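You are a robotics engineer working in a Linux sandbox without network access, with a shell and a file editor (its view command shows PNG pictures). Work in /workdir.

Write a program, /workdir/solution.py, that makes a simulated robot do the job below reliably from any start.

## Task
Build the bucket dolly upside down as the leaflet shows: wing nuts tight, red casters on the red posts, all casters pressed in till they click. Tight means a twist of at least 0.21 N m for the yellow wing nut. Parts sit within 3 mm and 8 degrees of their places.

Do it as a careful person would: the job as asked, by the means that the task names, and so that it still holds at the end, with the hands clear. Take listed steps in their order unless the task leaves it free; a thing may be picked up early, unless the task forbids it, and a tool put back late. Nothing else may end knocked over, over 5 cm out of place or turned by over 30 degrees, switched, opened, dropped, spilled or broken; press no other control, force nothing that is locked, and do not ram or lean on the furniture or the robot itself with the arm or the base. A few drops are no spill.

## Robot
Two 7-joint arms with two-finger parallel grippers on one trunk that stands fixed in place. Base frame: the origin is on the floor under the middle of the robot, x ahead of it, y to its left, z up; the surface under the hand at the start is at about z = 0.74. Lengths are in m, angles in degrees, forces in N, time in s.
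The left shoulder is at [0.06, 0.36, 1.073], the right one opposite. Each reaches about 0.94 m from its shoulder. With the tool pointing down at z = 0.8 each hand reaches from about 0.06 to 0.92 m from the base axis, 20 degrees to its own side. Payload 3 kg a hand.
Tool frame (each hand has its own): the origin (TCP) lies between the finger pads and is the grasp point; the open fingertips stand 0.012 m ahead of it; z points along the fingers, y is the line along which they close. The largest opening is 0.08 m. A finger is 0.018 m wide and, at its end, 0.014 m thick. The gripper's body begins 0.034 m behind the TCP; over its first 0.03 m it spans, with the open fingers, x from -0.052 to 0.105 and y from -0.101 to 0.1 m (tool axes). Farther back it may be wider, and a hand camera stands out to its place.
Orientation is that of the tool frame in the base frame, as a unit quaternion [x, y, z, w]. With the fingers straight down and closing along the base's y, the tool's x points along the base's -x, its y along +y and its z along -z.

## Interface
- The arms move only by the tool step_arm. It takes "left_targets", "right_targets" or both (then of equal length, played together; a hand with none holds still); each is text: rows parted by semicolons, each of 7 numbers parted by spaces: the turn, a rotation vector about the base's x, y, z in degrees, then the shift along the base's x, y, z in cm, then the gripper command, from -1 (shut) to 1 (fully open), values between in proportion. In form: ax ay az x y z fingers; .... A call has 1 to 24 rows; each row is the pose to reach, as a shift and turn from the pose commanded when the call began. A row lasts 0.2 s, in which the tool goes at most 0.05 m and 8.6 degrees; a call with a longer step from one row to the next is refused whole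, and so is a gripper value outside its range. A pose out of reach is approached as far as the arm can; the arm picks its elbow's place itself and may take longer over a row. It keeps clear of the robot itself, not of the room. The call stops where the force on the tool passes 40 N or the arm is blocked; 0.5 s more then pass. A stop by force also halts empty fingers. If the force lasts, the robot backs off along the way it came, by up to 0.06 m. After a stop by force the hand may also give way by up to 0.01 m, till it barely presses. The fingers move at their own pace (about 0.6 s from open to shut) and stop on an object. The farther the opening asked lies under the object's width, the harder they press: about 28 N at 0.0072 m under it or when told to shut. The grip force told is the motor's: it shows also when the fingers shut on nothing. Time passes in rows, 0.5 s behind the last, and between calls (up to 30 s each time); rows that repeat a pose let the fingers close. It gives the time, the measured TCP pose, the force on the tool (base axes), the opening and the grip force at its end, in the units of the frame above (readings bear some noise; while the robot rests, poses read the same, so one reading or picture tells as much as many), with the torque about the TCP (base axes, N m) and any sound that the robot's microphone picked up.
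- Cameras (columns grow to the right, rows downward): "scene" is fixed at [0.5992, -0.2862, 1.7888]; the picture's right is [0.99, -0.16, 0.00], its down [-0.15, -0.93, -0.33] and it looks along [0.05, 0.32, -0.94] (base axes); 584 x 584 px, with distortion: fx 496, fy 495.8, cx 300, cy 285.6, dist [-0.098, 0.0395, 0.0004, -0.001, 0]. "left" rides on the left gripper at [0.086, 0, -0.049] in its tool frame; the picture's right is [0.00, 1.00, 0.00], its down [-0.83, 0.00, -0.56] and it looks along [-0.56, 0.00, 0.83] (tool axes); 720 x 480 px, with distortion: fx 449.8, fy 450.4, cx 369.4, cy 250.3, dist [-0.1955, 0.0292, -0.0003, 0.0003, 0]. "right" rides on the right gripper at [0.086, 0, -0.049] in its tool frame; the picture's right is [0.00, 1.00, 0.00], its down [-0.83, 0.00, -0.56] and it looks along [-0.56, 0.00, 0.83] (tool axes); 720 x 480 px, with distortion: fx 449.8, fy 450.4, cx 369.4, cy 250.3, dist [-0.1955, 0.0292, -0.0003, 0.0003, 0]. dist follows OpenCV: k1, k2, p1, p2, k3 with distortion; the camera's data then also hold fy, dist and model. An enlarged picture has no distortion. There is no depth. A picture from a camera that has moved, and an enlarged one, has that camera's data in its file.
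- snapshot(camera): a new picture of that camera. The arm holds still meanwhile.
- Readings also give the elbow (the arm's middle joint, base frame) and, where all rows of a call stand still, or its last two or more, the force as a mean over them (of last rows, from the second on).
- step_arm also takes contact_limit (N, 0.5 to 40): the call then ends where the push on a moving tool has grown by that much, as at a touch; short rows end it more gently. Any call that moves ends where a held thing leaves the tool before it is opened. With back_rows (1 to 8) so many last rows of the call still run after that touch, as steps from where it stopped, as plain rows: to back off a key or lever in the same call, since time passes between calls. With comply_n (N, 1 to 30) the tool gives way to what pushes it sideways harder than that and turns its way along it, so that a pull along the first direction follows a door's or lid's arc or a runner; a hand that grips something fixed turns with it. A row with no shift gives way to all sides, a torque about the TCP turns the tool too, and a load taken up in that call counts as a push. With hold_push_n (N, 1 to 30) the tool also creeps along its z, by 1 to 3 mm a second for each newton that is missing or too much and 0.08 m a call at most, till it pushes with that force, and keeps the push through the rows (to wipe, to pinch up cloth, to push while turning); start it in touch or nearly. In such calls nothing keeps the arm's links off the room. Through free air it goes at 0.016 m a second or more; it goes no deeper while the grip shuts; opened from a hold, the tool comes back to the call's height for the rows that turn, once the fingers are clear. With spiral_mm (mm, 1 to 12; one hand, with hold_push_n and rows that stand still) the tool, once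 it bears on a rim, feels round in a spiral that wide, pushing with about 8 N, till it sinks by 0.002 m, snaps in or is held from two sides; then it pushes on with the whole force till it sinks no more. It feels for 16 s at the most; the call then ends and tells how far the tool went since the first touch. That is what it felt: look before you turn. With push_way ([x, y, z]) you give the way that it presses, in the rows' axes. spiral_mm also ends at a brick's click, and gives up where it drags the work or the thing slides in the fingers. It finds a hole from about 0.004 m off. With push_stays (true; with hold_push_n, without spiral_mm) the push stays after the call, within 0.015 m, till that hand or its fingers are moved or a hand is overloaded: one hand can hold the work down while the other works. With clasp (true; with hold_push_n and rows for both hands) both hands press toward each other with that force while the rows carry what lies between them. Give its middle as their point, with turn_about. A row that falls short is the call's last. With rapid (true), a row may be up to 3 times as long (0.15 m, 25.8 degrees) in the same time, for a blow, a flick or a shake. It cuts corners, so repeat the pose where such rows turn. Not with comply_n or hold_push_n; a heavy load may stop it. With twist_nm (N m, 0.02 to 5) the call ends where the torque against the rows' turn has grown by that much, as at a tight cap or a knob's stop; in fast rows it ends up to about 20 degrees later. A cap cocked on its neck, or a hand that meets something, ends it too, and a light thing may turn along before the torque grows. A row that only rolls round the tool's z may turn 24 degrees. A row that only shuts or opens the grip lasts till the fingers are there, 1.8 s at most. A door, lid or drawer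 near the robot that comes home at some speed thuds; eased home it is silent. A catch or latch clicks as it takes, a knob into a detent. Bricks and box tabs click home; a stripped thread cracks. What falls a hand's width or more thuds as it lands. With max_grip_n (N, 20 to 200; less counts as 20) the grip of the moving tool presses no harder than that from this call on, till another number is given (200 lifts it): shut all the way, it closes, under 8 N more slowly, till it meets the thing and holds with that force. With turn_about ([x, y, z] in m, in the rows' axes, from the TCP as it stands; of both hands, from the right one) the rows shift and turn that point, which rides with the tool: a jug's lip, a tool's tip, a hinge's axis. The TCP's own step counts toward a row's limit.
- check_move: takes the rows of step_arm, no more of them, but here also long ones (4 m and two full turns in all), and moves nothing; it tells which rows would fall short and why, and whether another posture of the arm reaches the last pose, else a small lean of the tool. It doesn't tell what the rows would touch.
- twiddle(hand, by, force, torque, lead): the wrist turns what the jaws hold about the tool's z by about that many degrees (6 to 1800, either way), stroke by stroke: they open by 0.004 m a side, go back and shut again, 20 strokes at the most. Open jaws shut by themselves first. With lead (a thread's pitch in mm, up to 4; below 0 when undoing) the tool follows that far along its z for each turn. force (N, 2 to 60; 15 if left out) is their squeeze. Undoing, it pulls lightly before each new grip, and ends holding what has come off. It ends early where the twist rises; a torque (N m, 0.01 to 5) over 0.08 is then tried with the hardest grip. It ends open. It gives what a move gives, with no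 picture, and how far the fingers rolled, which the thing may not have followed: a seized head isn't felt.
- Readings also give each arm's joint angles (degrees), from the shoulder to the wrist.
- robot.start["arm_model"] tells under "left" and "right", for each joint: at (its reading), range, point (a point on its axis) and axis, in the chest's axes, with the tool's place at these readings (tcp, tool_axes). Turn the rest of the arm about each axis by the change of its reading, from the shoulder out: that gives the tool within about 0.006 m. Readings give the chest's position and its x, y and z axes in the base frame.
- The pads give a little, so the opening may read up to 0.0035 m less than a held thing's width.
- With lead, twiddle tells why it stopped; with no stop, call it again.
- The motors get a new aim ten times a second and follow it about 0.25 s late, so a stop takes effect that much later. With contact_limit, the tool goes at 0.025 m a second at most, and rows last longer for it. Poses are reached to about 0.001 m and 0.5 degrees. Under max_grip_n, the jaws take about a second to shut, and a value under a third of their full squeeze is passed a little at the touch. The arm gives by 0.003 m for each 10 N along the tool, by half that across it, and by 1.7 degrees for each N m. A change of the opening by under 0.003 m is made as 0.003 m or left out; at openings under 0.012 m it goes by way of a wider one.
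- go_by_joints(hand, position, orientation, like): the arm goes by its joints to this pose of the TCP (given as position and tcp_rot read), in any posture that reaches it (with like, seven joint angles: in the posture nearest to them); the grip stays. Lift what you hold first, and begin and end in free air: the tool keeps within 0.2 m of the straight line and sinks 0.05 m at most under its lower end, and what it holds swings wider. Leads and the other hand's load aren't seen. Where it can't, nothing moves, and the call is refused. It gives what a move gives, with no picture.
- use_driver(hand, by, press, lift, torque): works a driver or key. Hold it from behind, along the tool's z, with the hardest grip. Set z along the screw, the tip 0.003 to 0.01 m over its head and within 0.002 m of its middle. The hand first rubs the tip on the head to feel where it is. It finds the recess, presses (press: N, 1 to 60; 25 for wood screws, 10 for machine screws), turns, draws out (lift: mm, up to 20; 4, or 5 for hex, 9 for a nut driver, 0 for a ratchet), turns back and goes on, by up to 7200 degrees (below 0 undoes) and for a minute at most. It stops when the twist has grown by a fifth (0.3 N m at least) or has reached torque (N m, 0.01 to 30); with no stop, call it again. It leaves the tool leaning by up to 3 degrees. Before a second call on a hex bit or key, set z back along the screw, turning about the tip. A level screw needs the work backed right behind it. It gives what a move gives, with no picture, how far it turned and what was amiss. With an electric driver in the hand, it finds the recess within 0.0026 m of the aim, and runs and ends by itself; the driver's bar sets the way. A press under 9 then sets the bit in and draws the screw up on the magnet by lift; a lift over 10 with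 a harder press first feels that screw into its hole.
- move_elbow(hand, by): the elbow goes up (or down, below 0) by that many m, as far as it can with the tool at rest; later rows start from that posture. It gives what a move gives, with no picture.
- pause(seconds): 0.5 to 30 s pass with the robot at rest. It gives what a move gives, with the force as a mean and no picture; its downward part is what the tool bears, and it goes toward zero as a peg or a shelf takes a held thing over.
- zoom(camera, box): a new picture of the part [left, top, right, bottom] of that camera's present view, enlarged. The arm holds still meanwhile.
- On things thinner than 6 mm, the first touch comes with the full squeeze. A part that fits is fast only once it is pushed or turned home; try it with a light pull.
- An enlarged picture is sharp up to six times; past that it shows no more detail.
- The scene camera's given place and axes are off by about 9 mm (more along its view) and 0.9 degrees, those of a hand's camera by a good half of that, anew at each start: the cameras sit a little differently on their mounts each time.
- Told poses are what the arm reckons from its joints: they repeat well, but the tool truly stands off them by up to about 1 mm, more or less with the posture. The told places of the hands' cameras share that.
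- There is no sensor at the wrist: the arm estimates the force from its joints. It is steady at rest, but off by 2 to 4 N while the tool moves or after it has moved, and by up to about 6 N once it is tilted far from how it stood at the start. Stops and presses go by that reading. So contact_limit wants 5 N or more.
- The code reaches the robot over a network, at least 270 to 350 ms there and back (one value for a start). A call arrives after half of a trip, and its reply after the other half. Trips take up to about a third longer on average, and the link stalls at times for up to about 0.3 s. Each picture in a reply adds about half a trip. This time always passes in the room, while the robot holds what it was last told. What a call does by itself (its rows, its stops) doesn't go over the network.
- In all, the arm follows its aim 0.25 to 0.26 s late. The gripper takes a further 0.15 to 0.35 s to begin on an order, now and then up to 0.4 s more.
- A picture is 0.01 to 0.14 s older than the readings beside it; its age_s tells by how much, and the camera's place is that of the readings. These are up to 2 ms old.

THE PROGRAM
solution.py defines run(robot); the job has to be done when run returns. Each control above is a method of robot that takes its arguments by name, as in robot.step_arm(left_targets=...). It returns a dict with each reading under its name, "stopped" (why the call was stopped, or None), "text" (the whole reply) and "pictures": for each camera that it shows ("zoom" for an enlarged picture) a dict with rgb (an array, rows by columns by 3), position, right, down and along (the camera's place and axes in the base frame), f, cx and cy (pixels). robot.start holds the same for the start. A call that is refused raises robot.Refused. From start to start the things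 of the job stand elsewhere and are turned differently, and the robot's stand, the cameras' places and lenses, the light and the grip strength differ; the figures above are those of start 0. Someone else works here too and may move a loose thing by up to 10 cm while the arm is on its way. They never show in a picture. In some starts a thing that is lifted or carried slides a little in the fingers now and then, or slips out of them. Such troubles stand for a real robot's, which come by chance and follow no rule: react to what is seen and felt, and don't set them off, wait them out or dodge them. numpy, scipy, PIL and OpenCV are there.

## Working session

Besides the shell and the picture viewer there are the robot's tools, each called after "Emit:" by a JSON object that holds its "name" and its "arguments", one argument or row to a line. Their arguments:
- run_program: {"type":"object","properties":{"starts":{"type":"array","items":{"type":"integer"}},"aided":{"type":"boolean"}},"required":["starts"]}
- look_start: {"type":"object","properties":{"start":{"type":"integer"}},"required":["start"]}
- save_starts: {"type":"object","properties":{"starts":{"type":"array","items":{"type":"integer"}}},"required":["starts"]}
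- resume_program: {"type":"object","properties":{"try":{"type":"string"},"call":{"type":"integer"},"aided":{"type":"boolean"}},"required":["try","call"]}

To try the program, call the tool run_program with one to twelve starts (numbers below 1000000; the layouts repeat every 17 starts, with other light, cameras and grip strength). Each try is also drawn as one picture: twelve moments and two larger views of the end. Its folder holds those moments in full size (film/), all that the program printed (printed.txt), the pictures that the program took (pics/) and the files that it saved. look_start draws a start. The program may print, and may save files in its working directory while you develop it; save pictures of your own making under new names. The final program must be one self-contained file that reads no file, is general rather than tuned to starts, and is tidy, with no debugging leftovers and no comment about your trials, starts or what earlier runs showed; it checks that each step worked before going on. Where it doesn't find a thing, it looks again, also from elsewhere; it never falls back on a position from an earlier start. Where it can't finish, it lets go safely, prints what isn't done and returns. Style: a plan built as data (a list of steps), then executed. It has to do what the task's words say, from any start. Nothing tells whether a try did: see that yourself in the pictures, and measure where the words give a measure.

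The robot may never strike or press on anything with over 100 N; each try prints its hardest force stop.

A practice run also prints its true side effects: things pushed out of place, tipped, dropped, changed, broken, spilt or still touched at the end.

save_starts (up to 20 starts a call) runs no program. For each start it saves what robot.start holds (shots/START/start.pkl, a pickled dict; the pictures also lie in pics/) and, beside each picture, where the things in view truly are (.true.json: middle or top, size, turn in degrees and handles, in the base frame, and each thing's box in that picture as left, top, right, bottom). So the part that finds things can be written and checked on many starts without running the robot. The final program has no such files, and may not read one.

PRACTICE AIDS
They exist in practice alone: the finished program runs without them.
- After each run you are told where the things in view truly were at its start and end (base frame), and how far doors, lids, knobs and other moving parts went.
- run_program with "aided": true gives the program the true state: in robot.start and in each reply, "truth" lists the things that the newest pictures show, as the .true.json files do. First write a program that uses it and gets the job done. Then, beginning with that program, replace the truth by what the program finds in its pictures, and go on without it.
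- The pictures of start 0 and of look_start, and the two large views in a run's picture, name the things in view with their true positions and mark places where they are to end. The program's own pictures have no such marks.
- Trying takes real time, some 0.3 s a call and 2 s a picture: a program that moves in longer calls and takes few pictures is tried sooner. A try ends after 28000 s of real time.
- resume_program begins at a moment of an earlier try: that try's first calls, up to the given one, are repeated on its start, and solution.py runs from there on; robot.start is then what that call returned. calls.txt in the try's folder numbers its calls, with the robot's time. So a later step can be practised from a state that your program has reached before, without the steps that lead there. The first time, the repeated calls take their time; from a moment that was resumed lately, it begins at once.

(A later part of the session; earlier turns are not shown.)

```bash
cd /workdir; cat src/a_geom.py | head -60; sed -n 1,169p src/c_parts.py
```

```text
"""Builds the bucket dolly: brace, wing nuts, caster sockets and casters on the upturned base."""
import contextlib
import functools
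import itertools
from collections import Counter, namedtuple
from dataclasses import dataclass

import cv2
import numpy as np
from scipy import ndimage, optimize
from scipy.spatial.transform import Rotation

MM = 1e-3
X, Y, Z = np.eye(3)


# ---------------------------------------------------------------- poses (4 x 4 matrices)

def pose(rotation=None, position=(0, 0, 0)):
    out = np.eye(4)
    if rotation is not None:
        out[:3, :3] = rotation
    out[:3, 3] = position
    return out


def turn(axis, degrees):
    return Rotation.from_rotvec(np.asarray(axis, float) * degrees, degrees=True).as_matrix()


def spin(axis, degrees):
    return pose(turn(axis, degrees))


def shift(x=0.0, y=0.0, z=0.0):
    return pose(None, (x, y, z))


def inverse(p):
    return pose(p[:3, :3].T, -p[:3, :3].T @ p[:3, 3])


def apply(p, points):
    return np.asarray(points) @ p[:3, :3].T + p[:3, 3]


def small_motion(six):
    """The pose for a rotation vector (radians) followed by a shift."""
    return pose(Rotation.from_rotvec(six[:3]).as_matrix(), six[3:])


def six_of(p):
    return np.r_[Rotation.from_matrix(p[:3, :3]).as_rotvec(), p[:3, 3]]


def unit(v):
    v = np.asarray(v, float)
    return v / np.maximum(np.linalg.norm(v, axis=-1, keepdims=True), 1e-12)



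# ---------------------------------------------------------------- the kit (sizes in mm; z is each part's axis)

DECK = 36 * MM
POST_TOP = 66 * MM
BRACE_ARM = 5.6 * MM
WHEEL = np.array([13, 0, 36.2]) * MM
POSTS = [shift(*135 * MM * toward(90 + 72 * k)) for k in range(5)]
POST_COLOURS = ("blue", "blue", "red", "red", "blue")
STUDS = [shift(*58 * MM * toward(90 + 120 * k)) for k in range(3)]
PEGS = [shift(x * MM, y * MM) for x, y in ((-130, 50), (-130, 0), (-130, -50), (-80, 50), (-80, 0))]
CUPS = [shift(64 * MM * k, 8 * MM) for k in range(-2, 3)]


def base_shape():
    solids = [lathe([(116.4, 0), (116.4, 35.8)], "blue", sides=60)]
    for k, (at, colour) in enumerate(zip(POSTS, POST_COLOURS)):
        solids += [lathe([(16.8, 35.8), (16.8, 66)], colour, at, 24), bore(9.5, 64.9, colour, at),
                   lathe([(18.9, 28.6), (18.9, 35.8)], "blue", at, 20),
                   block((108, 135), (-18.9, 18.9), (28.6, 35.8), "blue", spin(Z, 90 + 72 * k)),
                   block((82, 119), (-2, 2), (35.8, 44), "blue", spin(Z, 90 + 72 * k))]
    solids += [lathe([(2.4, 35.8), (2.4, 54), (1.8, 54.6)], "grey", at, 12) for at in STUDS]
    return Shape(solids, 3)


def brace_shape():
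    solids = [lathe([(18, 0), (18, 21), (16, 23)], "grey")]
    for k, at in enumerate(STUDS):
        solids += [block((8, 58), (-7.7, 7.7), (0, 5.6), "grey", spin(Z, 90 + 120 * k)),
                   lathe([(11.6, 0), (11.6, 5.6)], "grey", at, 24), bore(3.7, 5.6, "grey", at)]
    return Shape(solids, 2)


def nut_shape():
    wing = [(6.5, 1.7), (10.9, 1.7), (15, 8.7), (15, 18.3), (9, 18.3), (6.5, 12.3)]
    solids = [lathe([(8, 0), (8, 12.2)], "yellow"), bore(3.35, 12.3, "yellow")]
    return Shape(solids + [prism(wing, -1.95, 1.95, "yellow", spin(Z, a) @ spin(X, 90)) for a in (0, 180)], 1)


def socket_shape():
    return Shape([lathe([(8.3, 0), (9, 0.8), (9, 25)], "white"), lathe([(13, 25), (13, 31.8)], "white"),
                  bore(5.5, 30.9, "white")], 1.3)


def caster_shape(colour):
    axle = shift(*WHEEL) @ spin(X, 90)
    plate = [(-12.8, 8.2), (15, 8.2), (21, 37.1), (17.1, 42.9), (8.9, 42.9), (5.2, 37.1)]
    return Shape([lathe([(21, -10), (25, -6), (25, 6), (21, 10)], colour, axle, 32),
                  lathe([(4.1, -28), (5, -26.5), (5, -1)], "grey", sides=14), lathe([(15, -1), (16, 0), (16, 8.2)], "grey"),
                  lathe([(3.6, -15), (3.6, 15)], "grey", axle, 10),
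                  prism(plate, 11.6, 14, "grey", spin(X, 90)), prism(plate, -14, -11.6, "grey", spin(X, 90))], 2)


def tray_shape(long, wide, colour, fittings):
    walls = [block((2 - a, a - 2), (b - 2.3, b), (0, 12), colour, spin(Z, angle))
             for angle, (a, b) in zip((0, 90, 180, 270), 2 * [(long / 2, wide / 2), (wide / 2, long / 2)])]
    floor = block((2.3 - long / 2, long / 2 - 2.3), (2.3 - wide / 2, wide / 2 - 2.3), (0, 4), colour)
    return Shape([floor] + walls + fittings, 4)


def socket_tray_shape():
    return tray_shape(319.5, 169.5, "grey", [lathe([(4, 4), (4, 15)], "grey", at, 12) for at in PEGS])


def caster_tray_shape():
    cups = [(lathe([(11.7, 4), (11.7, 34)], "teal", at, 20), bore(5.7, 34, "teal", at)) for at in CUPS]
    return tray_shape(319.5, 109.5, "teal", list(itertools.chain(*cups)))


SHAPES = {"base": base_shape(), "socket tray": socket_tray_shape(), "caster tray": caster_tray_shape(),
          "brace": brace_shape(), "nut": nut_shape(), "socket": socket_shape(),
          "red caster": caster_shape("red"), "grey caster": caster_shape("grey")}


@dataclass(eq=False)
class Seat:
    """A place that takes a part. The heights count from where the part ends."""
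    name: str
    kind: str
    at: np.ndarray
    turns: tuple
    mouth: float
    rests_at: float
    let_go_at: float


ANY_TURN = tuple(range(0, 360, 15))
BRACE_SEATS = [Seat("the brace", "brace", shift(z=DECK), (0, 120, 240), 19 * MM, 0, 3 * MM)]
NUT_SEATS = [Seat(f"wing nut {k + 1}", "nut", at @ shift(z=DECK + BRACE_ARM), ANY_TURN[:12], 13 * MM, 6.5 * MM, 7.5 * MM)
             for k, at in enumerate(STUDS)]
SOCKET_SEATS = [Seat(f"socket {k + 1}", "socket", at @ shift(z=42.3 * MM), (0,), 24 * MM, 0, 9 * MM)
                for k, at in enumerate(POSTS)]
CASTER_SEATS = [Seat(f"caster {k + 1}", "red caster" if colour == "red" else "grey caster", at @ shift(z=75 * MM),
                     ANY_TURN, 27 * MM, 1.5 * MM, 10 * MM) for k, (at, colour) in enumerate(zip(POSTS, POST_COLOURS))]
CUP_SEATS = [Seat("a cup", "", at @ shift(z=35 * MM), ANY_TURN, 27 * MM, 0, 10 * MM) for at in CUPS]
OPEN_FLOOR = Seat("a free spot", "", np.eye(4), (0,), 0, 0, 2 * MM)
LAST_RESORT = Seat("a free spot", "", np.eye(4), (0,), 15 * MM, 0, 20 * MM)
SEATS = BRACE_SEATS + NUT_SEATS + SOCKET_SEATS + CASTER_SEATS
BENEATH = dict(zip(NUT_SEATS + CASTER_SEATS, 3 * BRACE_SEATS + SOCKET_SEATS))

DOWN = np.diag([-1.0, 1.0, -1.0])
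Grasp = namedtuple("Grasp", "at width cost")
Kind = namedtuple("Kind", "count rests tumbled set_down symmetries grasps spans")


def grasps(point, width, closings, pitches, back, cost=0.0, within=np.eye(4)):
    """Tool poses on a part: closing along its y turned by each closing, pitched about that line, from both sides."""
    rotations = [turn(Z, closing + side) @ turn(Y, pitch) @ DOWN
                 for closing, side, pitch in itertools.product(closings, (0, 180), pitches)]
    return [Grasp(within @ pose(r, (np.array(point) - back * r[:, 2]) * MM), width * MM, cost) for r in rotations]


def span_of(point, width, closing):
    """A line across a part between two faces that the fingers can pinch."""
    return Grasp(pose(aligning(Y, closing), np.array(point) * MM), width * MM, 0.0)


def lying(tilts, rolls):
    """Ways to lie, each with the turn about the vertical after which it looks the same."""
    return [(turn(X, angle) @ turn(Z, roll), 360) for angle in tilts for roll in rolls]


def either_way(*angles):
    return sorted({sign * angle for angle in angles for sign in (-1, 1)})


def caster_kind(count):
    by_axle = grasps((9, 0, 33), 30, [0], either_way(0, 10, 20, 30, 45, 60, 75, 90, 105), 3)
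    by_tread = [grasp for about in (-20, 0, 20, 40) for grasp in
                grasps((0, 0, 0), 50, [90], either_way(35, 40, 45, 50, 60, 75, 90, 105, 120, 135), 4,
                       0.3 + abs(about) / 60, shift(*WHEEL) @ spin(Y, about))]
    by_stem = grasps((0, 0, -13), 10, range(0, 180, 30), either_way(60, 75, 90, 105, 120, 135), 4, 1.5)
    rests = lying([0], [0]) + lying((80, 96, 114), either_way(0, 25, 55, 90, 125, 155) + [180])
    spans = ([span_of((9, 0, 33), 30, Y)] + [span_of(WHEEL / MM + 17 * turn(Y, -angle) @ X, 20, Y) for angle in (0, 45, 90, 135)]
             + [span_of((13, y, 36.2), 50, turn(Y, angle) @ X) for y in (-4, 0, 4) for angle in range(-60, 61, 15)]
             + [span_of((13, y, 30.6), 61.2, Z) for y in (-4, 0, 4)]
             + [span_of((0, 0, z), width, toward(angle)) for z, width in ((4, 32), (-12, 10), (-21, 10)) for angle in ANY_TURN[:12:2]])
    set_down = [turn(X, 91), turn(X, -91), turn(Y, 59), turn(Y, -97.7)]
    return Kind(count, rests, lying((55, 140), range(0, 360, 45)), set_down, [0], by_axle + by_tread + by_stem, spans)


def nut_kind():
    pitches = either_way(0, 10, 20, 30, 45, 60, 75, 90, 110, 130, 150, 165) + [180]
    holds = [grasp for back in (8, 10, 12.5) for grasp in
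             grasps((0, 0, 9), 16, [0], pitches, back, (back - 8) / 6) + grasps((0, 0, 12), 30, [90], pitches, back, back / 6)]
    spans = ([span_of((0, 0, 8), 16, Y), span_of((0, 0, 9.15), 18.3, Z)] + [span_of((x, 0, 14), 4, Y) for x in (-12, 12)]
             + [span_of((0, 0, 14), 30, toward(roll)) for roll in either_way(0, 24)])
    return Kind(3, [(np.eye(3), 180)], lying((45, 70, 90, 115, 140, 175), range(0, 180, 30)), [np.eye(3)], [0, 180], holds, spans)


def socket_kind():
    pitches = either_way(0, 10, 20, 30, 40, 47, 60, 75, 90, 110, 130, 140, 160) + [180]
    by_flange = grasps((0, 0, 28), 26, [0], pitches, 7)
    by_body = grasps((0, 0, 10), 18, [0], [p for p in pitches if abs(p) >= 90], 7, 0.5)
    spans = ([span_of((0, 0, z), width, toward(angle)) for z, width in ((28.5, 26), (12, 18)) for angle in ANY_TURN[:12]]
             + [span_of(7 * toward(angle) + 16 * Z, 32, Z) for angle in ANY_TURN[::2]])
    return Kind(5, [(np.eye(3), 1)], lying((81, 100), [0]) + [(turn(X, 180), 1)], [np.eye(3)], ANY_TURN, by_flange + by_body, spans)


def brace_kind():
    by_hub = grasps((0, 0, 18), 36, range(0, 180, 15), either_way(0, 10, 20, 30, 40), 4)
    spans = ([span_of((0, 0, 15), 36, toward(angle)) for angle in ANY_TURN[:12]]
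             + [span_of(38 * toward(angle + 90) + 3 * Z, 15.4, toward(angle)) for angle in (0, 120, 240)])
    return Kind(1, [(np.eye(3), 120)], lying((12,), range(0, 120, 30)), [np.eye(3)], [0], by_hub, spans)


KINDS = {"brace": brace_kind(), "socket": socket_kind(), "nut": nut_kind(),
         "red caster": caster_kind(2), "grey caster": caster_kind(3)}
POST_GRASPS = [grasp for at in POSTS for grasp in grasps((0, 0, 58), 33.6, range(0, 180, 15), either_way(0, 12, 24), 3, 0, at)]
```

View /workdir/runs/035_start233/film.png

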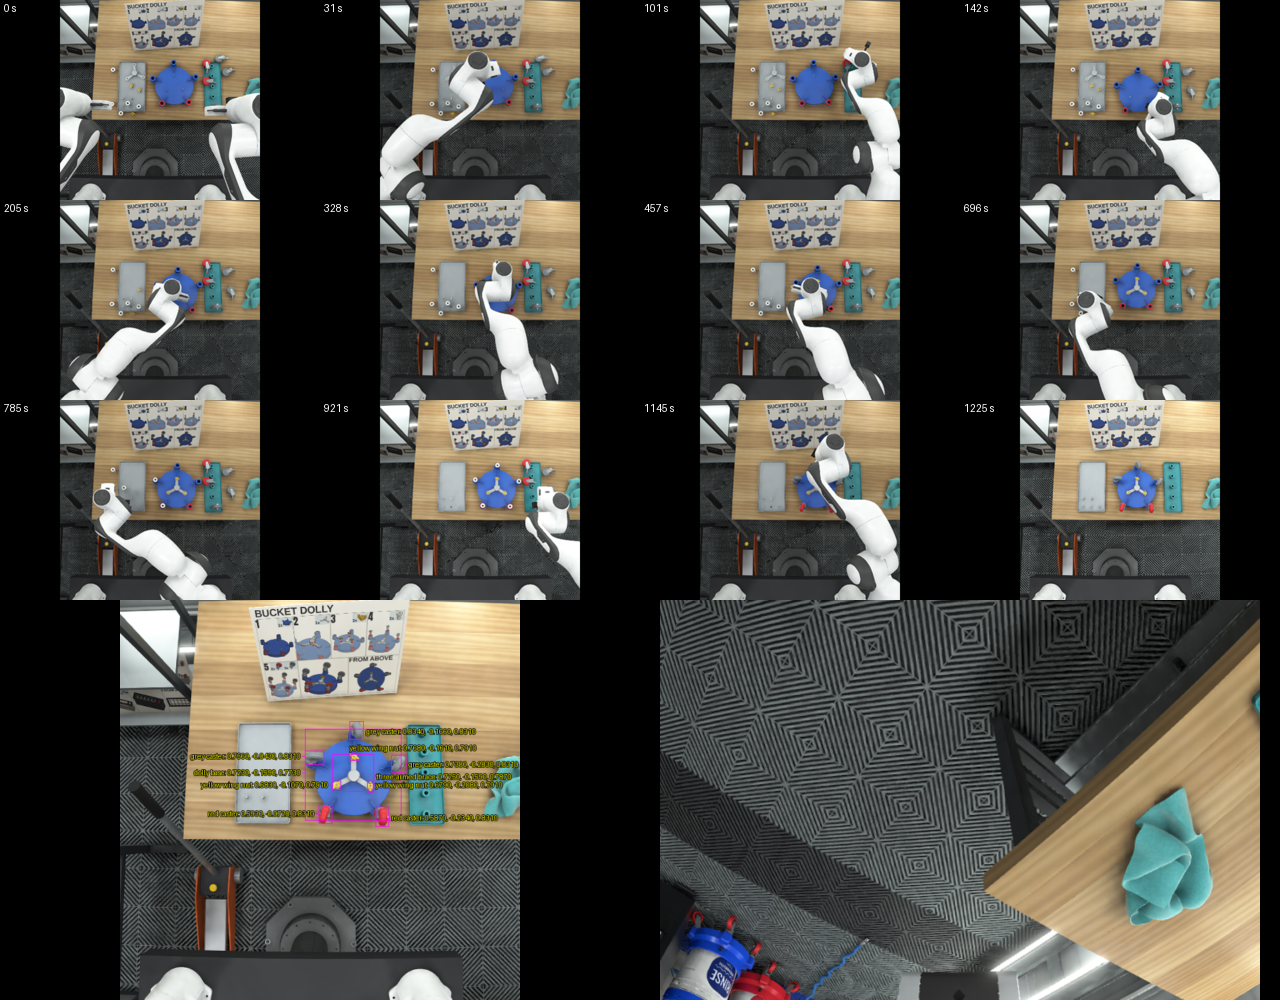

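```bash
cd /workdir; grep -c "thud" runs/035_*/log.txt; grep -h "crack" runs/03*/log.txt | head -3
```

```text
runs/035_start229/log.txt:0
runs/035_start230/log.txt:0
runs/035_start231/log.txt:0
runs/035_start232/log.txt:0
runs/035_start233/log.txt:0
runs/035_start234/log.txt:0
runs/035_start235/log.txt:0
runs/035_start236/log.txt:0
runs/035_start237/log.txt:0
runs/035_start238/log.txt:0
```

```bash
cd /workdir; cat src/[a-j]_*.py > solution.py; python -m pyflakes solution.py 2>&1 | head; python - <<'EOF'
import ast,re
src=open('solution.py').read(); t=ast.parse(src)
names=set()
for n in ast.walk(t):
    if isinstance(n,(ast.FunctionDef,ast.ClassDef)): names.add(n.name)
for n in t.body:
    if isinstance(n,ast.Assign):
        for x in ast.walk(n.targets[0]):
            if isinstance(x,ast.Name): names.add(x.id)
print('unused',[n for n in names if len(re.findall(r'\b'+n+r'\b',src))<2])
attrs=set(re.findall(r'self\.(\w+)',src)); print('attrs once',[a for a in attrs if len(re.findall(r'\.'+a+r'\b',src))<2 and a not in names])
for f in ast.walk(t):
    if isinstance(f,ast.FunctionDef):
        st={x.id for x in ast.walk(f) if isinstance(x,ast.Name) and isinstance(x.ctx,ast.Store)}|{a.arg for a in f.args.args}
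        ld={x.id for x in ast.walk(f) if isinstance(x,ast.Name) and isinstance(x.ctx,ast.Load)}
        u=st-ld-{'_','self'}
        if u: print(f.name,u)
print(max(map(len,src.splitlines())), len(src.splitlines()))
EOF
grep -n "#" solution.py | grep -v "# -----" | head; grep -n "open(\|print(" solution.py; OMP_NUM_THREADS=1 python -c "import solution"
```

```text
python3.13: No module named pyflakes
unused ['on_level']
attrs once ['share']
139 2422
2404:        print(f"{name}: {trouble}")
2422:    print("Not done: " + "; ".join(undone) if undone else "The dolly is built.")
```

```bash
cd /workdir; cat src/d_view.py; sed -n 60,104p src/a_geom.py
```

```text
# ---------------------------------------------------------------- pictures

def soft(value, width):
    return np.clip(0.5 + value / (2 * width), 0, 1)


class View:
    """One picture with its camera. The mount is the camera's true place within its told one."""

    def __init__(self, picture, camera):
        self.camera = camera
        axes = Rotation.from_matrix(np.array([picture[k] for k in ("right", "down", "along")]).T).as_matrix()
        self.told = pose(axes, picture["position"])
        self.f = np.array([picture["f"], picture.get("fy", picture["f"])])
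        self.centre = np.array([picture["cx"], picture["cy"]]) - 0.5
        self.dist = np.array(picture.get("dist", np.zeros(5)), float)
        self.rgb = np.asarray(picture["rgb"])
        self.size = np.array(self.rgb.shape[1::-1])
        self.smooth = cv2.GaussianBlur(self.rgb.astype(np.float32), (0, 0), 0.8)
        r, g, b = np.log(self.smooth + 10).transpose(2, 0, 1)
        self.tint = np.dstack([r - g, b - g])
        self.blockers = []
        self._colours = None

    @property
    def place(self):
        return self.told @ self.camera.mount

    @property
    def eye(self):
        return self.place[:3, 3]

    def pixels_of_local(self, q):
        xy = q[..., :2] / np.maximum(q[..., 2:], 1e-3)
        x, y = xy[..., 0], xy[..., 1]
        r2 = np.minimum(x * x + y * y, 2.0)
        k1, k2, p1, p2, k3 = self.dist
        gain = 1 + r2 * (k1 + r2 * (k2 + r2 * k3))
        bent = np.stack([x * gain + 2 * p1 * x * y + p2 * (r2 + 2 * x * x),
                         y * gain + p1 * (r2 + 2 * y * y) + 2 * p2 * x * y], axis=-1)
        return bent * self.f + self.centre

    def pixels(self, points):
        return self.pixels_of_local(apply(inverse(self.place), points))

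    def rays(self, pixels):
        matrix = np.array([[self.f[0], 0, self.centre[0]], [0, self.f[1], self.centre[1]], [0, 0, 1]])
        xy = cv2.undistortPointsIter(np.asarray(pixels, float).reshape(-1, 1, 2), matrix, self.dist, None, None,
                                     (cv2.TERM_CRITERIA_COUNT, 30, 0)).reshape(-1, 2)
        return unit(np.c_[xy, np.ones(len(xy))]) @ self.place[:3, :3].T

    def on_level(self, pixels, height):
        rays = self.rays(pixels)
        return self.eye + rays * ((height - self.eye[2]) / np.minimum(rays[:, 2], -1e-3))[:, None]

    def inside(self, pixels, border=2):
        return np.all((pixels >= border) & (pixels <= self.size - 1 - border), axis=-1)

    def shows(self, points):
        """Which points no blocker hides."""
        free = np.ones(len(points), bool)
        for shape, at in self.blockers:
            free[free] = ~shape.hides(apply(inverse(at), points[free]), apply(inverse(at), self.eye), 1.5 * MM)
        return free

    def pixel_size(self, point):
        return length(point - self.eye) / self.f[0]

    @property
    def colours(self):
        """For each pixel, how much it looks like each of COLOURS (0 to 1)."""
        if self._colours is None:
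            warm, cool = (self.tint - np.float32(self.camera.cast)).transpose(2, 0, 1)
            neutral = soft(0.15 - np.abs(warm), 0.05) * soft(cool + 0.2, 0.06) * soft(0.2 - cool, 0.05)
            maps = dict(grey=neutral, white=neutral,
                        red=soft(warm - 0.52, 0.1) * soft(cool + 0.4, 0.1),
                        blue=soft(cool - 0.27, 0.08) * soft(-warm - 0.02, 0.1),
                        yellow=soft(-cool - 0.72, 0.12) * soft(0.42 - warm, 0.08),
                        teal=soft(-warm - 0.3, 0.1) * soft(0.18 - cool, 0.06))
            self._colours = np.dstack([maps[name] for name in COLOURS])
        return self._colours

    def balance(self, points, own_tint, trust):
        """Learns the camera's colour cast from points whose own tint is known."""
        pixels = self.pixels(points)
        pixels = pixels[self.inside(pixels) & self.shows(points)]
        if len(pixels) > 7:
            miss = np.median(nearest(self.tint, pixels), axis=0) - own_tint - self.camera.cast
            self.camera.cast = self.camera.cast + trust * miss.clip(-0.2, 0.2)
            self._colours = None


def sample(image, pixels):
    """Bilinear values of an image at a (rows, columns, 2) array of pixels."""
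    pixels = np.asarray(pixels, np.float32)
    return cv2.remap(image, pixels[..., 0], pixels[..., 1], cv2.INTER_LINEAR, borderMode=cv2.BORDER_REPLICATE)


def nearest(image, pixels):
    u = np.clip(np.rint(pixels[..., 0]), 0, image.shape[1] - 1).astype(int)
    v = np.clip(np.rint(pixels[..., 1]), 0, image.shape[0] - 1).astype(int)
    return image[v, u]


def length(v):
    return float(np.linalg.norm(v))


def angle_between(a, b):
    return float(np.degrees(np.arccos(np.clip(unit(a) @ unit(b), -1, 1))))


def turn_between(a, b):
    """Degrees from one pose's orientation to another's."""
    return float(np.degrees(np.arccos(np.clip((np.sum(a[:3, :3] * b[:3, :3]) - 1) / 2, -1, 1))))


def aligning(a, b):
    """The smallest rotation that takes direction a to direction b."""
    axis = np.cross(a, b)
    if length(axis) < 1e-9:
        axis = np.cross(a, X if abs(a[0]) < 0.9 else Y)
    return turn(unit(axis), angle_between(a, b))


def heading(v):
    return float(np.degrees(np.arctan2(v[1], v[0])))


def toward(degrees):
    return turn(Z, degrees)[:, 0]


def ramp(value, fine, bad):
    return np.clip((value - fine) / (bad - fine), 0, 1)


def wrapped(degrees, period=360.0):
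    return (degrees + period / 2) % period - period / 2


def blend(a, b, share):
    rotation = Rotation.from_matrix(b[:3, :3] @ a[:3, :3].T).as_rotvec() * share
    return pose(Rotation.from_rotvec(rotation).as_matrix() @ a[:3, :3], a[:3, 3] + share * (b[:3, 3] - a[:3, 3]))


def tilt(p):
    return angle_between(p[:3, 2], Z)
```

```bash
cd /workdir; cat src/b_shape.py; sed -n 1,95p src/f_search.py
```

```text
# ---------------------------------------------------------------- shapes made of convex solids

COLOURS = ("grey", "white", "red", "blue", "yellow", "teal")


class Solid:
    """A convex solid, given as a stack of polygons in mm. A bore only lends its rims as edges."""

    def __init__(self, rings, colour, at=None, bore=False):
        rings = np.asarray(rings, float) * MM
        self.rings = rings if at is None else apply(at, rings)
        self.colour, self.bore = COLOURS.index(colour), bore
        v = self.rings
        onward = np.roll(v, -1, axis=1) - v
        self.sides = unit(np.cross(onward[:-1] + onward[1:], v[1:] - v[:-1]))
        self.axis = unit(np.cross(onward[0, 0], onward[0, 1]))
        self.normals = np.vstack([self.sides.reshape(-1, 3), -self.axis, self.axis])
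        self.offsets = np.sum(self.normals * np.vstack([v[:-1].reshape(-1, 3), v[0, 0], v[-1, 0]]), axis=1)

    def edges(self):
        """Both ends of each edge and the normals of the two faces that meet there."""
        v, cap = self.rings, np.tile(self.axis, (1, self.rings.shape[1], 1))
        if self.bore:
            return [a.reshape(-1, 3) for a in (v[-1], np.roll(v[-1], -1, axis=0), cap, cap)]
        faces = np.vstack([-cap, self.sides, cap])
        around = v, np.roll(v, -1, axis=1), faces[:-1], faces[1:]
        upward = v[:-1], v[1:], self.sides, np.roll(self.sides, 1, axis=1)
        return [np.vstack([a.reshape(-1, 3), b.reshape(-1, 3)]) for a, b in zip(around, upward)]


def lathe(profile, colour, at=None, sides=28, bore=False):
    """A turned solid from (radius, height) pairs, bottom first."""
    a = np.arange(sides) * 2 * np.pi / sides
    swell = 2 / (1 + np.cos(np.pi / sides))
    return Solid([np.c_[swell * r * np.cos(a), swell * r * np.sin(a), np.full(sides, h)] for r, h in profile],
                 colour, at, bore)


def bore(radius, height, colour, at=None):
    return lathe([(radius, height - 1), (radius, height)], colour, at, bore=True)


def prism(polygon, low, high, colour, at=None):
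    """A counterclockwise polygon drawn out along z."""
    return Solid([[(x, y, h) for x, y in polygon] for h in (low, high)], colour, at)


def block(xs, ys, zs, colour, at=None):
    return prism([(xs[0], ys[0]), (xs[1], ys[0]), (xs[1], ys[1]), (xs[0], ys[1])], *zs, colour, at)


def sphere_points(count):
    z = 1 - (2 * np.arange(count) + 1) / count
    around = np.arange(count) * np.pi * (3 - np.sqrt(5))
    return np.c_[np.sqrt(1 - z * z) * np.cos(around), np.sqrt(1 - z * z) * np.sin(around), z]


def evenly(items, count):
    return items[np.linspace(0, len(items) - 1, count).round().astype(int)]


SIGHT_LINES = sphere_points(300)
Sight = namedtuple("Sight", "edge along face colour")


class Shape:
    """A union of convex solids, with points strewn along its edges. The first solid is its core."""

    def __init__(self, solids, spacing):
        self.solids = [s for s in solids if not s.bore]
        self.core = solids[0].rings.mean(axis=(0, 1))
        self.sights = {}
        self.normals = np.vstack([s.normals for s in self.solids])
        self.offsets = np.concatenate([s.offsets for s in self.solids])
        self.firsts = np.cumsum([0] + [len(s.offsets) for s in self.solids[:-1]])
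        self.corners = np.vstack([s.rings.reshape(-1, 3) for s in self.solids])
        self.middle = (self.corners.min(axis=0) + self.corners.max(axis=0)) / 2
        self.radius = np.linalg.norm(self.corners - self.middle, axis=1).max()
        per_solid = [s.edges() for s in solids]
        a, b, left, right = (np.vstack(column) for column in zip(*per_solid))
        owner = np.concatenate([np.full(len(e[0]), i) for i, e in enumerate(per_solid)])
        counts = np.maximum(1, np.round(np.linalg.norm(b - a, axis=1) / (spacing * MM))).astype(int)
        edge = np.repeat(np.arange(len(a)), counts)
        share = np.concatenate([(np.arange(n) + 0.5) / n for n in counts])
        points = a[edge] + share[:, None] * (b - a)[edge]
        rim = np.array([s.bore for s in solids])[owner[edge]]
        sharp = np.sum(left[edge] * right[edge], axis=1) < 0.85
        across, out = 0.3 * MM * unit(left - right)[edge], 0.3 * MM * unit(left + right)[edge]
        flush = sharp & ((self.depth(points + across) > 0) | (self.depth(points - across) > 0))
        keep = rim | ~((flush & (self.depth(points + out) < 0)) | (self.depth(points) > 0.1 * MM))
        self.edge, self.share = edge[keep], share[keep]
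        self.points, self.rim, self.sharp = points[keep], rim[keep], sharp[keep]
        self.along, self.left, self.right = unit(b - a)[self.edge], left[self.edge], right[self.edge]
        self.colour = np.array([s.colour for s in solids])[owner[self.edge]]

    def depth(self, points):
        """How far each point lies inside the shape (below zero: outside)."""
        return np.minimum.reduceat(self.offsets - points @ self.normals.T, self.firsts, axis=1).max(axis=1)

    def cast(self, origins, ways, swell=0.0):
        """After what share of its way each ray meets each solid (infinite where it doesn't)."""
        rate = ways @ self.normals.T
        t = (self.offsets + swell - origins @ self.normals.T) / np.where(np.abs(rate) < 1e-12, 1e-12, rate)
        enter = np.maximum.reduceat(np.where(rate <= -1e-12, t, 0.0), self.firsts, axis=1).clip(0)
        leave = np.minimum.reduceat(np.where(rate > -1e-12, t, np.inf), self.firsts, axis=1)
        return np.where(leave > enter, enter, np.inf)

    def hides(self, points, eye, swell=-0.15 * MM):
        """Whether the shape lies between each point and the eye."""
        return (self.cast(points, eye - points, swell) < 1).any(axis=1)

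    def seen_edges(self, eye):
        """The edge points in sight, and for outline points the direction that leads off the shape."""
        look = eye - self.points
        left, right = np.sum(self.left * look, axis=1) > 0, np.sum(self.right * look, axis=1) > 0
        index = np.flatnonzero((left != right) | (left & (self.sharp | self.rim)))
        lift = np.where(self.rim[index], 1.5 * MM, 0.0)[:, None] * self.left[index]
        index = index[~self.hides(self.points[index] + lift, eye)]
        return index, (left != right)[index, None] * unit(self.left[index] + self.right[index])

    def sight(self, line):
        """A few edge and face points that show from afar along one of SIGHT_LINES."""
        if line not in self.sights:
            way = SIGHT_LINES[line]
            index = evenly(self.seen_edges(self.middle + way)[0], 72)
            frame = aligning(Z, way)
            flat = (self.corners - self.middle) @ frame
            lattice = itertools.product(*(np.linspace(flat[:, k].min(), flat[:, k].max(), 16)[1:-1] for k in (0, 1)), [1])
            origins = self.middle + np.array(list(lattice)) @ frame.T
            t = self.cast(origins, np.tile(-way, (len(origins), 1)))
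            hit = evenly(np.flatnonzero(t.min(axis=1) < 2), 28)
            self.sights[line] = Sight(self.points[index], self.along[index], origins[hit] - t[hit].min(axis=1)[:, None] * way,
                                      np.array([self.solids[k].colour for k in t[hit].argmin(axis=1)]))
        return self.sights[line]


# ---------------------------------------------------------------- searching a picture for a shape

class Grid:
    """Square cells on a level, indexed by x and y."""

    def __init__(self, low, high, step):
        self.low, self.step = np.array(low[:2], float), step
        self.size = tuple(np.ceil((np.array(high[:2]) - self.low) / step).astype(int) + 1)

    def cells(self, points):
        index = np.rint((points[..., :2] - self.low) / self.step).astype(int)
        return np.clip(index[..., 0], 0, self.size[0] - 1), np.clip(index[..., 1], 0, self.size[1] - 1)

    def points(self, height):
        x, y = np.meshgrid(*(self.low[k] + self.step * np.arange(self.size[k]) for k in (0, 1)), indexing="ij")
        return np.dstack([x, y, np.full(x.shape, height)])

    def disc(self, radius):
        return cv2.getStructuringElement(cv2.MORPH_ELLIPSE, (2 * int(round(radius / self.step)) + 1,) * 2)


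TABLE = 0.74
ROOM = Grid((0.2, -0.95), (1.3, 0.95), 2 * MM)
SLANTS = 8


def edge_responses(picture):
    """For each of SLANTS directions, how well an edge that runs that way shows at or beside each cell."""
    slopes = [cv2.Sobel(picture, cv2.CV_32F, *order, scale=0.25) for order in ((0, 1), (1, 0))]
    strongest = np.argmax(slopes[0] ** 2 + slopes[1] ** 2, axis=2)[..., None]
    dx, dy = (np.take_along_axis(slope, strongest, axis=2)[..., 0] for slope in slopes)
    strength = np.clip((np.hypot(dx, dy) / (0.5 * picture.mean(axis=2) + 60) - 0.03) / 0.14, 0, 1)
    across = np.arctan2(dy, dx)
    sharp = [np.float32(strength * np.sin(across - np.pi * k / SLANTS) ** 4) for k in range(SLANTS)]
    return np.array([0.5 * (s + cv2.dilate(s, np.ones((3, 3)))) for s in sharp])


def on_plane(points, eye, level):
    return eye + (points - eye) * ((level - eye[2]) / (points[..., 2:] - eye[2]))


def templates(shape, rotations, cores, eye, level, grid):
    """For the shape at each pose, which map to read at which cell beside its core's: edges, then faces."""
    lines = np.argmax(np.einsum("tij,ti->tj", rotations, eye - cores) @ SIGHT_LINES.T, axis=1)
    used, which = np.unique(lines, return_inverse=True)
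    edge, along, face, colour = (np.array(column)[which] for column in zip(*(shape.sight(k) for k in used)))
    turned = rotations.transpose(0, 2, 1)
    edge, face = ((points - shape.core) @ turned + cores[:, None] for points in (edge, face))
    run = on_plane(edge + MM * along @ turned, eye, level) - on_plane(edge, eye, level)
    slant = np.rint(np.arctan2(run[..., 1], run[..., 0]) * SLANTS / np.pi).astype(int) % SLANTS
    centre = on_plane(cores[:1], eye, level)

    def flat_index(layer, points):
        offset = np.rint((on_plane(points, eye, level) - centre) / grid.step).astype(int)
        return (layer * grid.size[0] + offset[..., 0]) * grid.size[1] + offset[..., 1]

    return flat_index(slant, edge), flat_index(SLANTS + colour, face)


def grouped(cells, side):
    """The cells' indices, square by square."""
    squares = (cells // max(side, 4)) @ (10000, 1)
    return [np.flatnonzero(squares == square) for square in np.unique(squares)]


def candidates(view, shape, rests, floor, centre, span, free, table, count):
    """The likeliest poses of the shape within span of the centre, resting on the floor in one of these ways.

    Its core must lie on a free cell of the room, and what shows beside the table counts for little."""
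    step = float(np.clip(shape.radius / 25, MM, 4 * MM))
    rotations = np.array([turn(Z, yaw) @ rest for rest, period in rests
                          for yaw in np.arange(0, period, np.degrees(3 * step / shape.radius))])
    heights = floor - ((shape.corners - shape.core) @ rotations[:, 2].T).min(axis=0)
    level, border = float(np.median(heights)), 2.5 * shape.radius
    grid = Grid(centre - span - border, centre + span + border, step)
    points = grid.points(level)
    pixels = view.pixels(points)
    framed = view.inside(pixels) * (0.3 + 0.7 * table[ROOM.cells(on_plane(points, view.eye, TABLE))])
    blur = max(0.4 * step / view.pixel_size(centre), 0.1)
    picture = sample(cv2.GaussianBlur(view.smooth, (0, 0), blur), pixels)
    maps = np.float32(np.vstack([edge_responses(picture), nearest(view.colours, pixels).transpose(2, 0, 1)]) * framed)
    window = (int(0.6 * shape.radius / step),) * 2
    likely = ((cv2.blur(maps[SLANTS + shape.solids[0].colour], window) > 0.3) & (free[ROOM.cells(points)] > 0)
              & (cv2.blur(maps[:SLANTS].max(axis=0), (2 * window[0],) * 2) > 0.06)
              & (np.abs(points - centre)[..., :2].max(axis=2) < span))
    cells = np.argwhere(likely)
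    if len(rotations) > 400:
        cells = cells[cells.sum(axis=1) % 2 == 0]
    scored = []
    for patch in grouped(cells, 0.07 * length(view.eye - centre) / step):
        spots, flat = points[tuple(cells[patch].T)], cells[patch] @ (grid.size[1], 1)
        cores = on_plane(spots.mean(axis=0), view.eye, heights[:, None])
        edges, faces = (sum(maps.take(column[:, None] + flat, mode="clip") for column in index.T) / index.shape[1]
```

```bash
cd /workdir && grep -n "rays\|on_level" src/*.py; grep -n "share" src/*.py; wc -l src/*.py; ls runs | tail -15
```

```text
src/d_view.py:47:    def rays(self, pixels):
src/d_view.py:53:    def on_level(self, pixels, height):
src/d_view.py:54:        rays = self.rays(pixels)
src/d_view.py:55:        return self.eye + rays * ((height - self.eye[2]) / np.minimum(rays[:, 2], -1e-3))[:, None]
src/h_world.py:118:        self.trays, self.loose, self.phantoms = [], [], []
src/h_world.py:126:        return [self.base] + self.trays + self.parts()
src/h_world.py:142:        return max(thing.floor_under(point) for thing in [self.base] + self.trays)
src/h_world.py:153:        return [(seat, tray) for tray in self.trays if tray.kind == "caster tray" for seat in CUP_SEATS]
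src/h_world.py:208:    def find_trays(self, view):
src/h_world.py:209:        """Finds the trays, each the way round in which its pegs or cups show."""
src/h_world.py:214:        self.trays = []
src/h_world.py:218:            trays = [Thing(kind, at) for at in candidates(view, SHAPES[kind], [(np.eye(3), 180)], TABLE, WORK_MIDDLE, 0.6,
src/h_world.py:220:            qualities = [self.settle_tray(tray, view, (6, 4, 3, 3)) for tray in trays]
src/h_world.py:222:                tray = trays[int(np.argmax(qualities))]
src/h_world.py:225:                self.trays.append(tray)
src/h_world.py:228:        """Maps the table, the trays and what else stands there; tells which cells of the table are covered."""
src/h_world.py:230:        self.find_trays(view)
src/h_world.py:308:        if thing in self.trays:
src/h_world.py:346:        shown = [thing for thing in [self.base] + self.trays + self.loose
src/j_job.py:70:        """Finds the base roughly, and from it the table, the trays and what else stands about."""
src/j_job.py:150:            tray = next((tray for tray in world.trays if (tray.kind == "caster tray") == kind.endswith("caster")), base)
src/a_geom.py:98:def blend(a, b, share):
src/a_geom.py:99:    rotation = Rotation.from_matrix(b[:3, :3] @ a[:3, :3].T).as_rotvec() * share
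src/a_geom.py:100:    return pose(Rotation.from_rotvec(rotation).as_matrix() @ a[:3, :3], a[:3, 3] + share * (b[:3, 3] - a[:3, 3]))
src/b_shape.py:85:        share = np.concatenate([(np.arange(n) + 0.5) / n for n in counts])
src/b_shape.py:86:        points = a[edge] + share[:, None] * (b - a)[edge]
src/b_shape.py:92:        self.edge, self.share = edge[keep], share[keep]
src/b_shape.py:102:        """After what share of its way each ray meets each solid (infinite where it doesn't)."""
src/g_arm.py:193:        shares = np.linspace(0, 1, int(np.ceil(abs(end - start) / rate + 1e-6)) + 1)[1:]
src/g_arm.py:194:        return [((start + k * (end - start)) * Z, (rise[0] + k * (rise[1] - rise[0])) * Z, opening) for k in shares]
src/g_arm.py:215:            for share in np.linspace(0, 1, count + 1):
src/g_arm.py:216:                at, bulge = start[:3, 3] + share * way, np.sin(np.pi * share)
src/g_arm.py:218:                leaning = (lean + share * (last_lean - lean)) * (1 - bulge * min(drawn_in / 0.1, 1))
src/g_arm.py:219:                poses.append(pose(pointing(yaw + share * swing, leaning), at))
src/h_world.py:103:def share_in_sight(thing, view):
src/h_world.py:341:        return share_in_sight(thing, view)
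src/h_world.py:347:                 if share_in_sight(thing, view) > (0.7 if thing in self.loose else 0.1 if thing is self.base else 0.3)]
src/i_plan.py:424:                tools = np.array([blend(a, b, share) for a, b in zip(way, way[1:]) for share in (0, 1 / 3, 2 / 3)] + [end])
src/j_job.py:143:            share, view = max(((world.in_sight(thing, scan.view), scan.view) for scan in scans), key=lambda pair: pair[0])
src/j_job.py:144:            if share > 0.5 and world.refit(thing, view) < (SEEN if thing in world.loose else 0.25) and thing not in fast:
src/j_job.py:482:            arm.play([(np.zeros(3), -step * share * Z, 0.0) for share in np.linspace(0, 1, int(step / (2.5 * MM)) + 2)[1:]])
src/j_job.py:485:        arm.play([(np.zeros(3), (depth + 8 * MM) * share * Z, 0.0) for share in (0.5, 1)])
   104 src/a_geom.py
   135 src/b_shape.py
   169 src/c_parts.py
   104 src/d_view.py
   129 src/e_fit.py
   150 src/f_search.py
   221 src/g_arm.py
   355 src/h_world.py
   468 src/i_plan.py
   587 src/j_job.py
  2422 total
033_start225
033_start226
033_start227
033_start228
034_start218
035_start229
035_start230
035_start231
035_start232
035_start233
035_start234
035_start235
035_start236
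035_start237
035_start238
```

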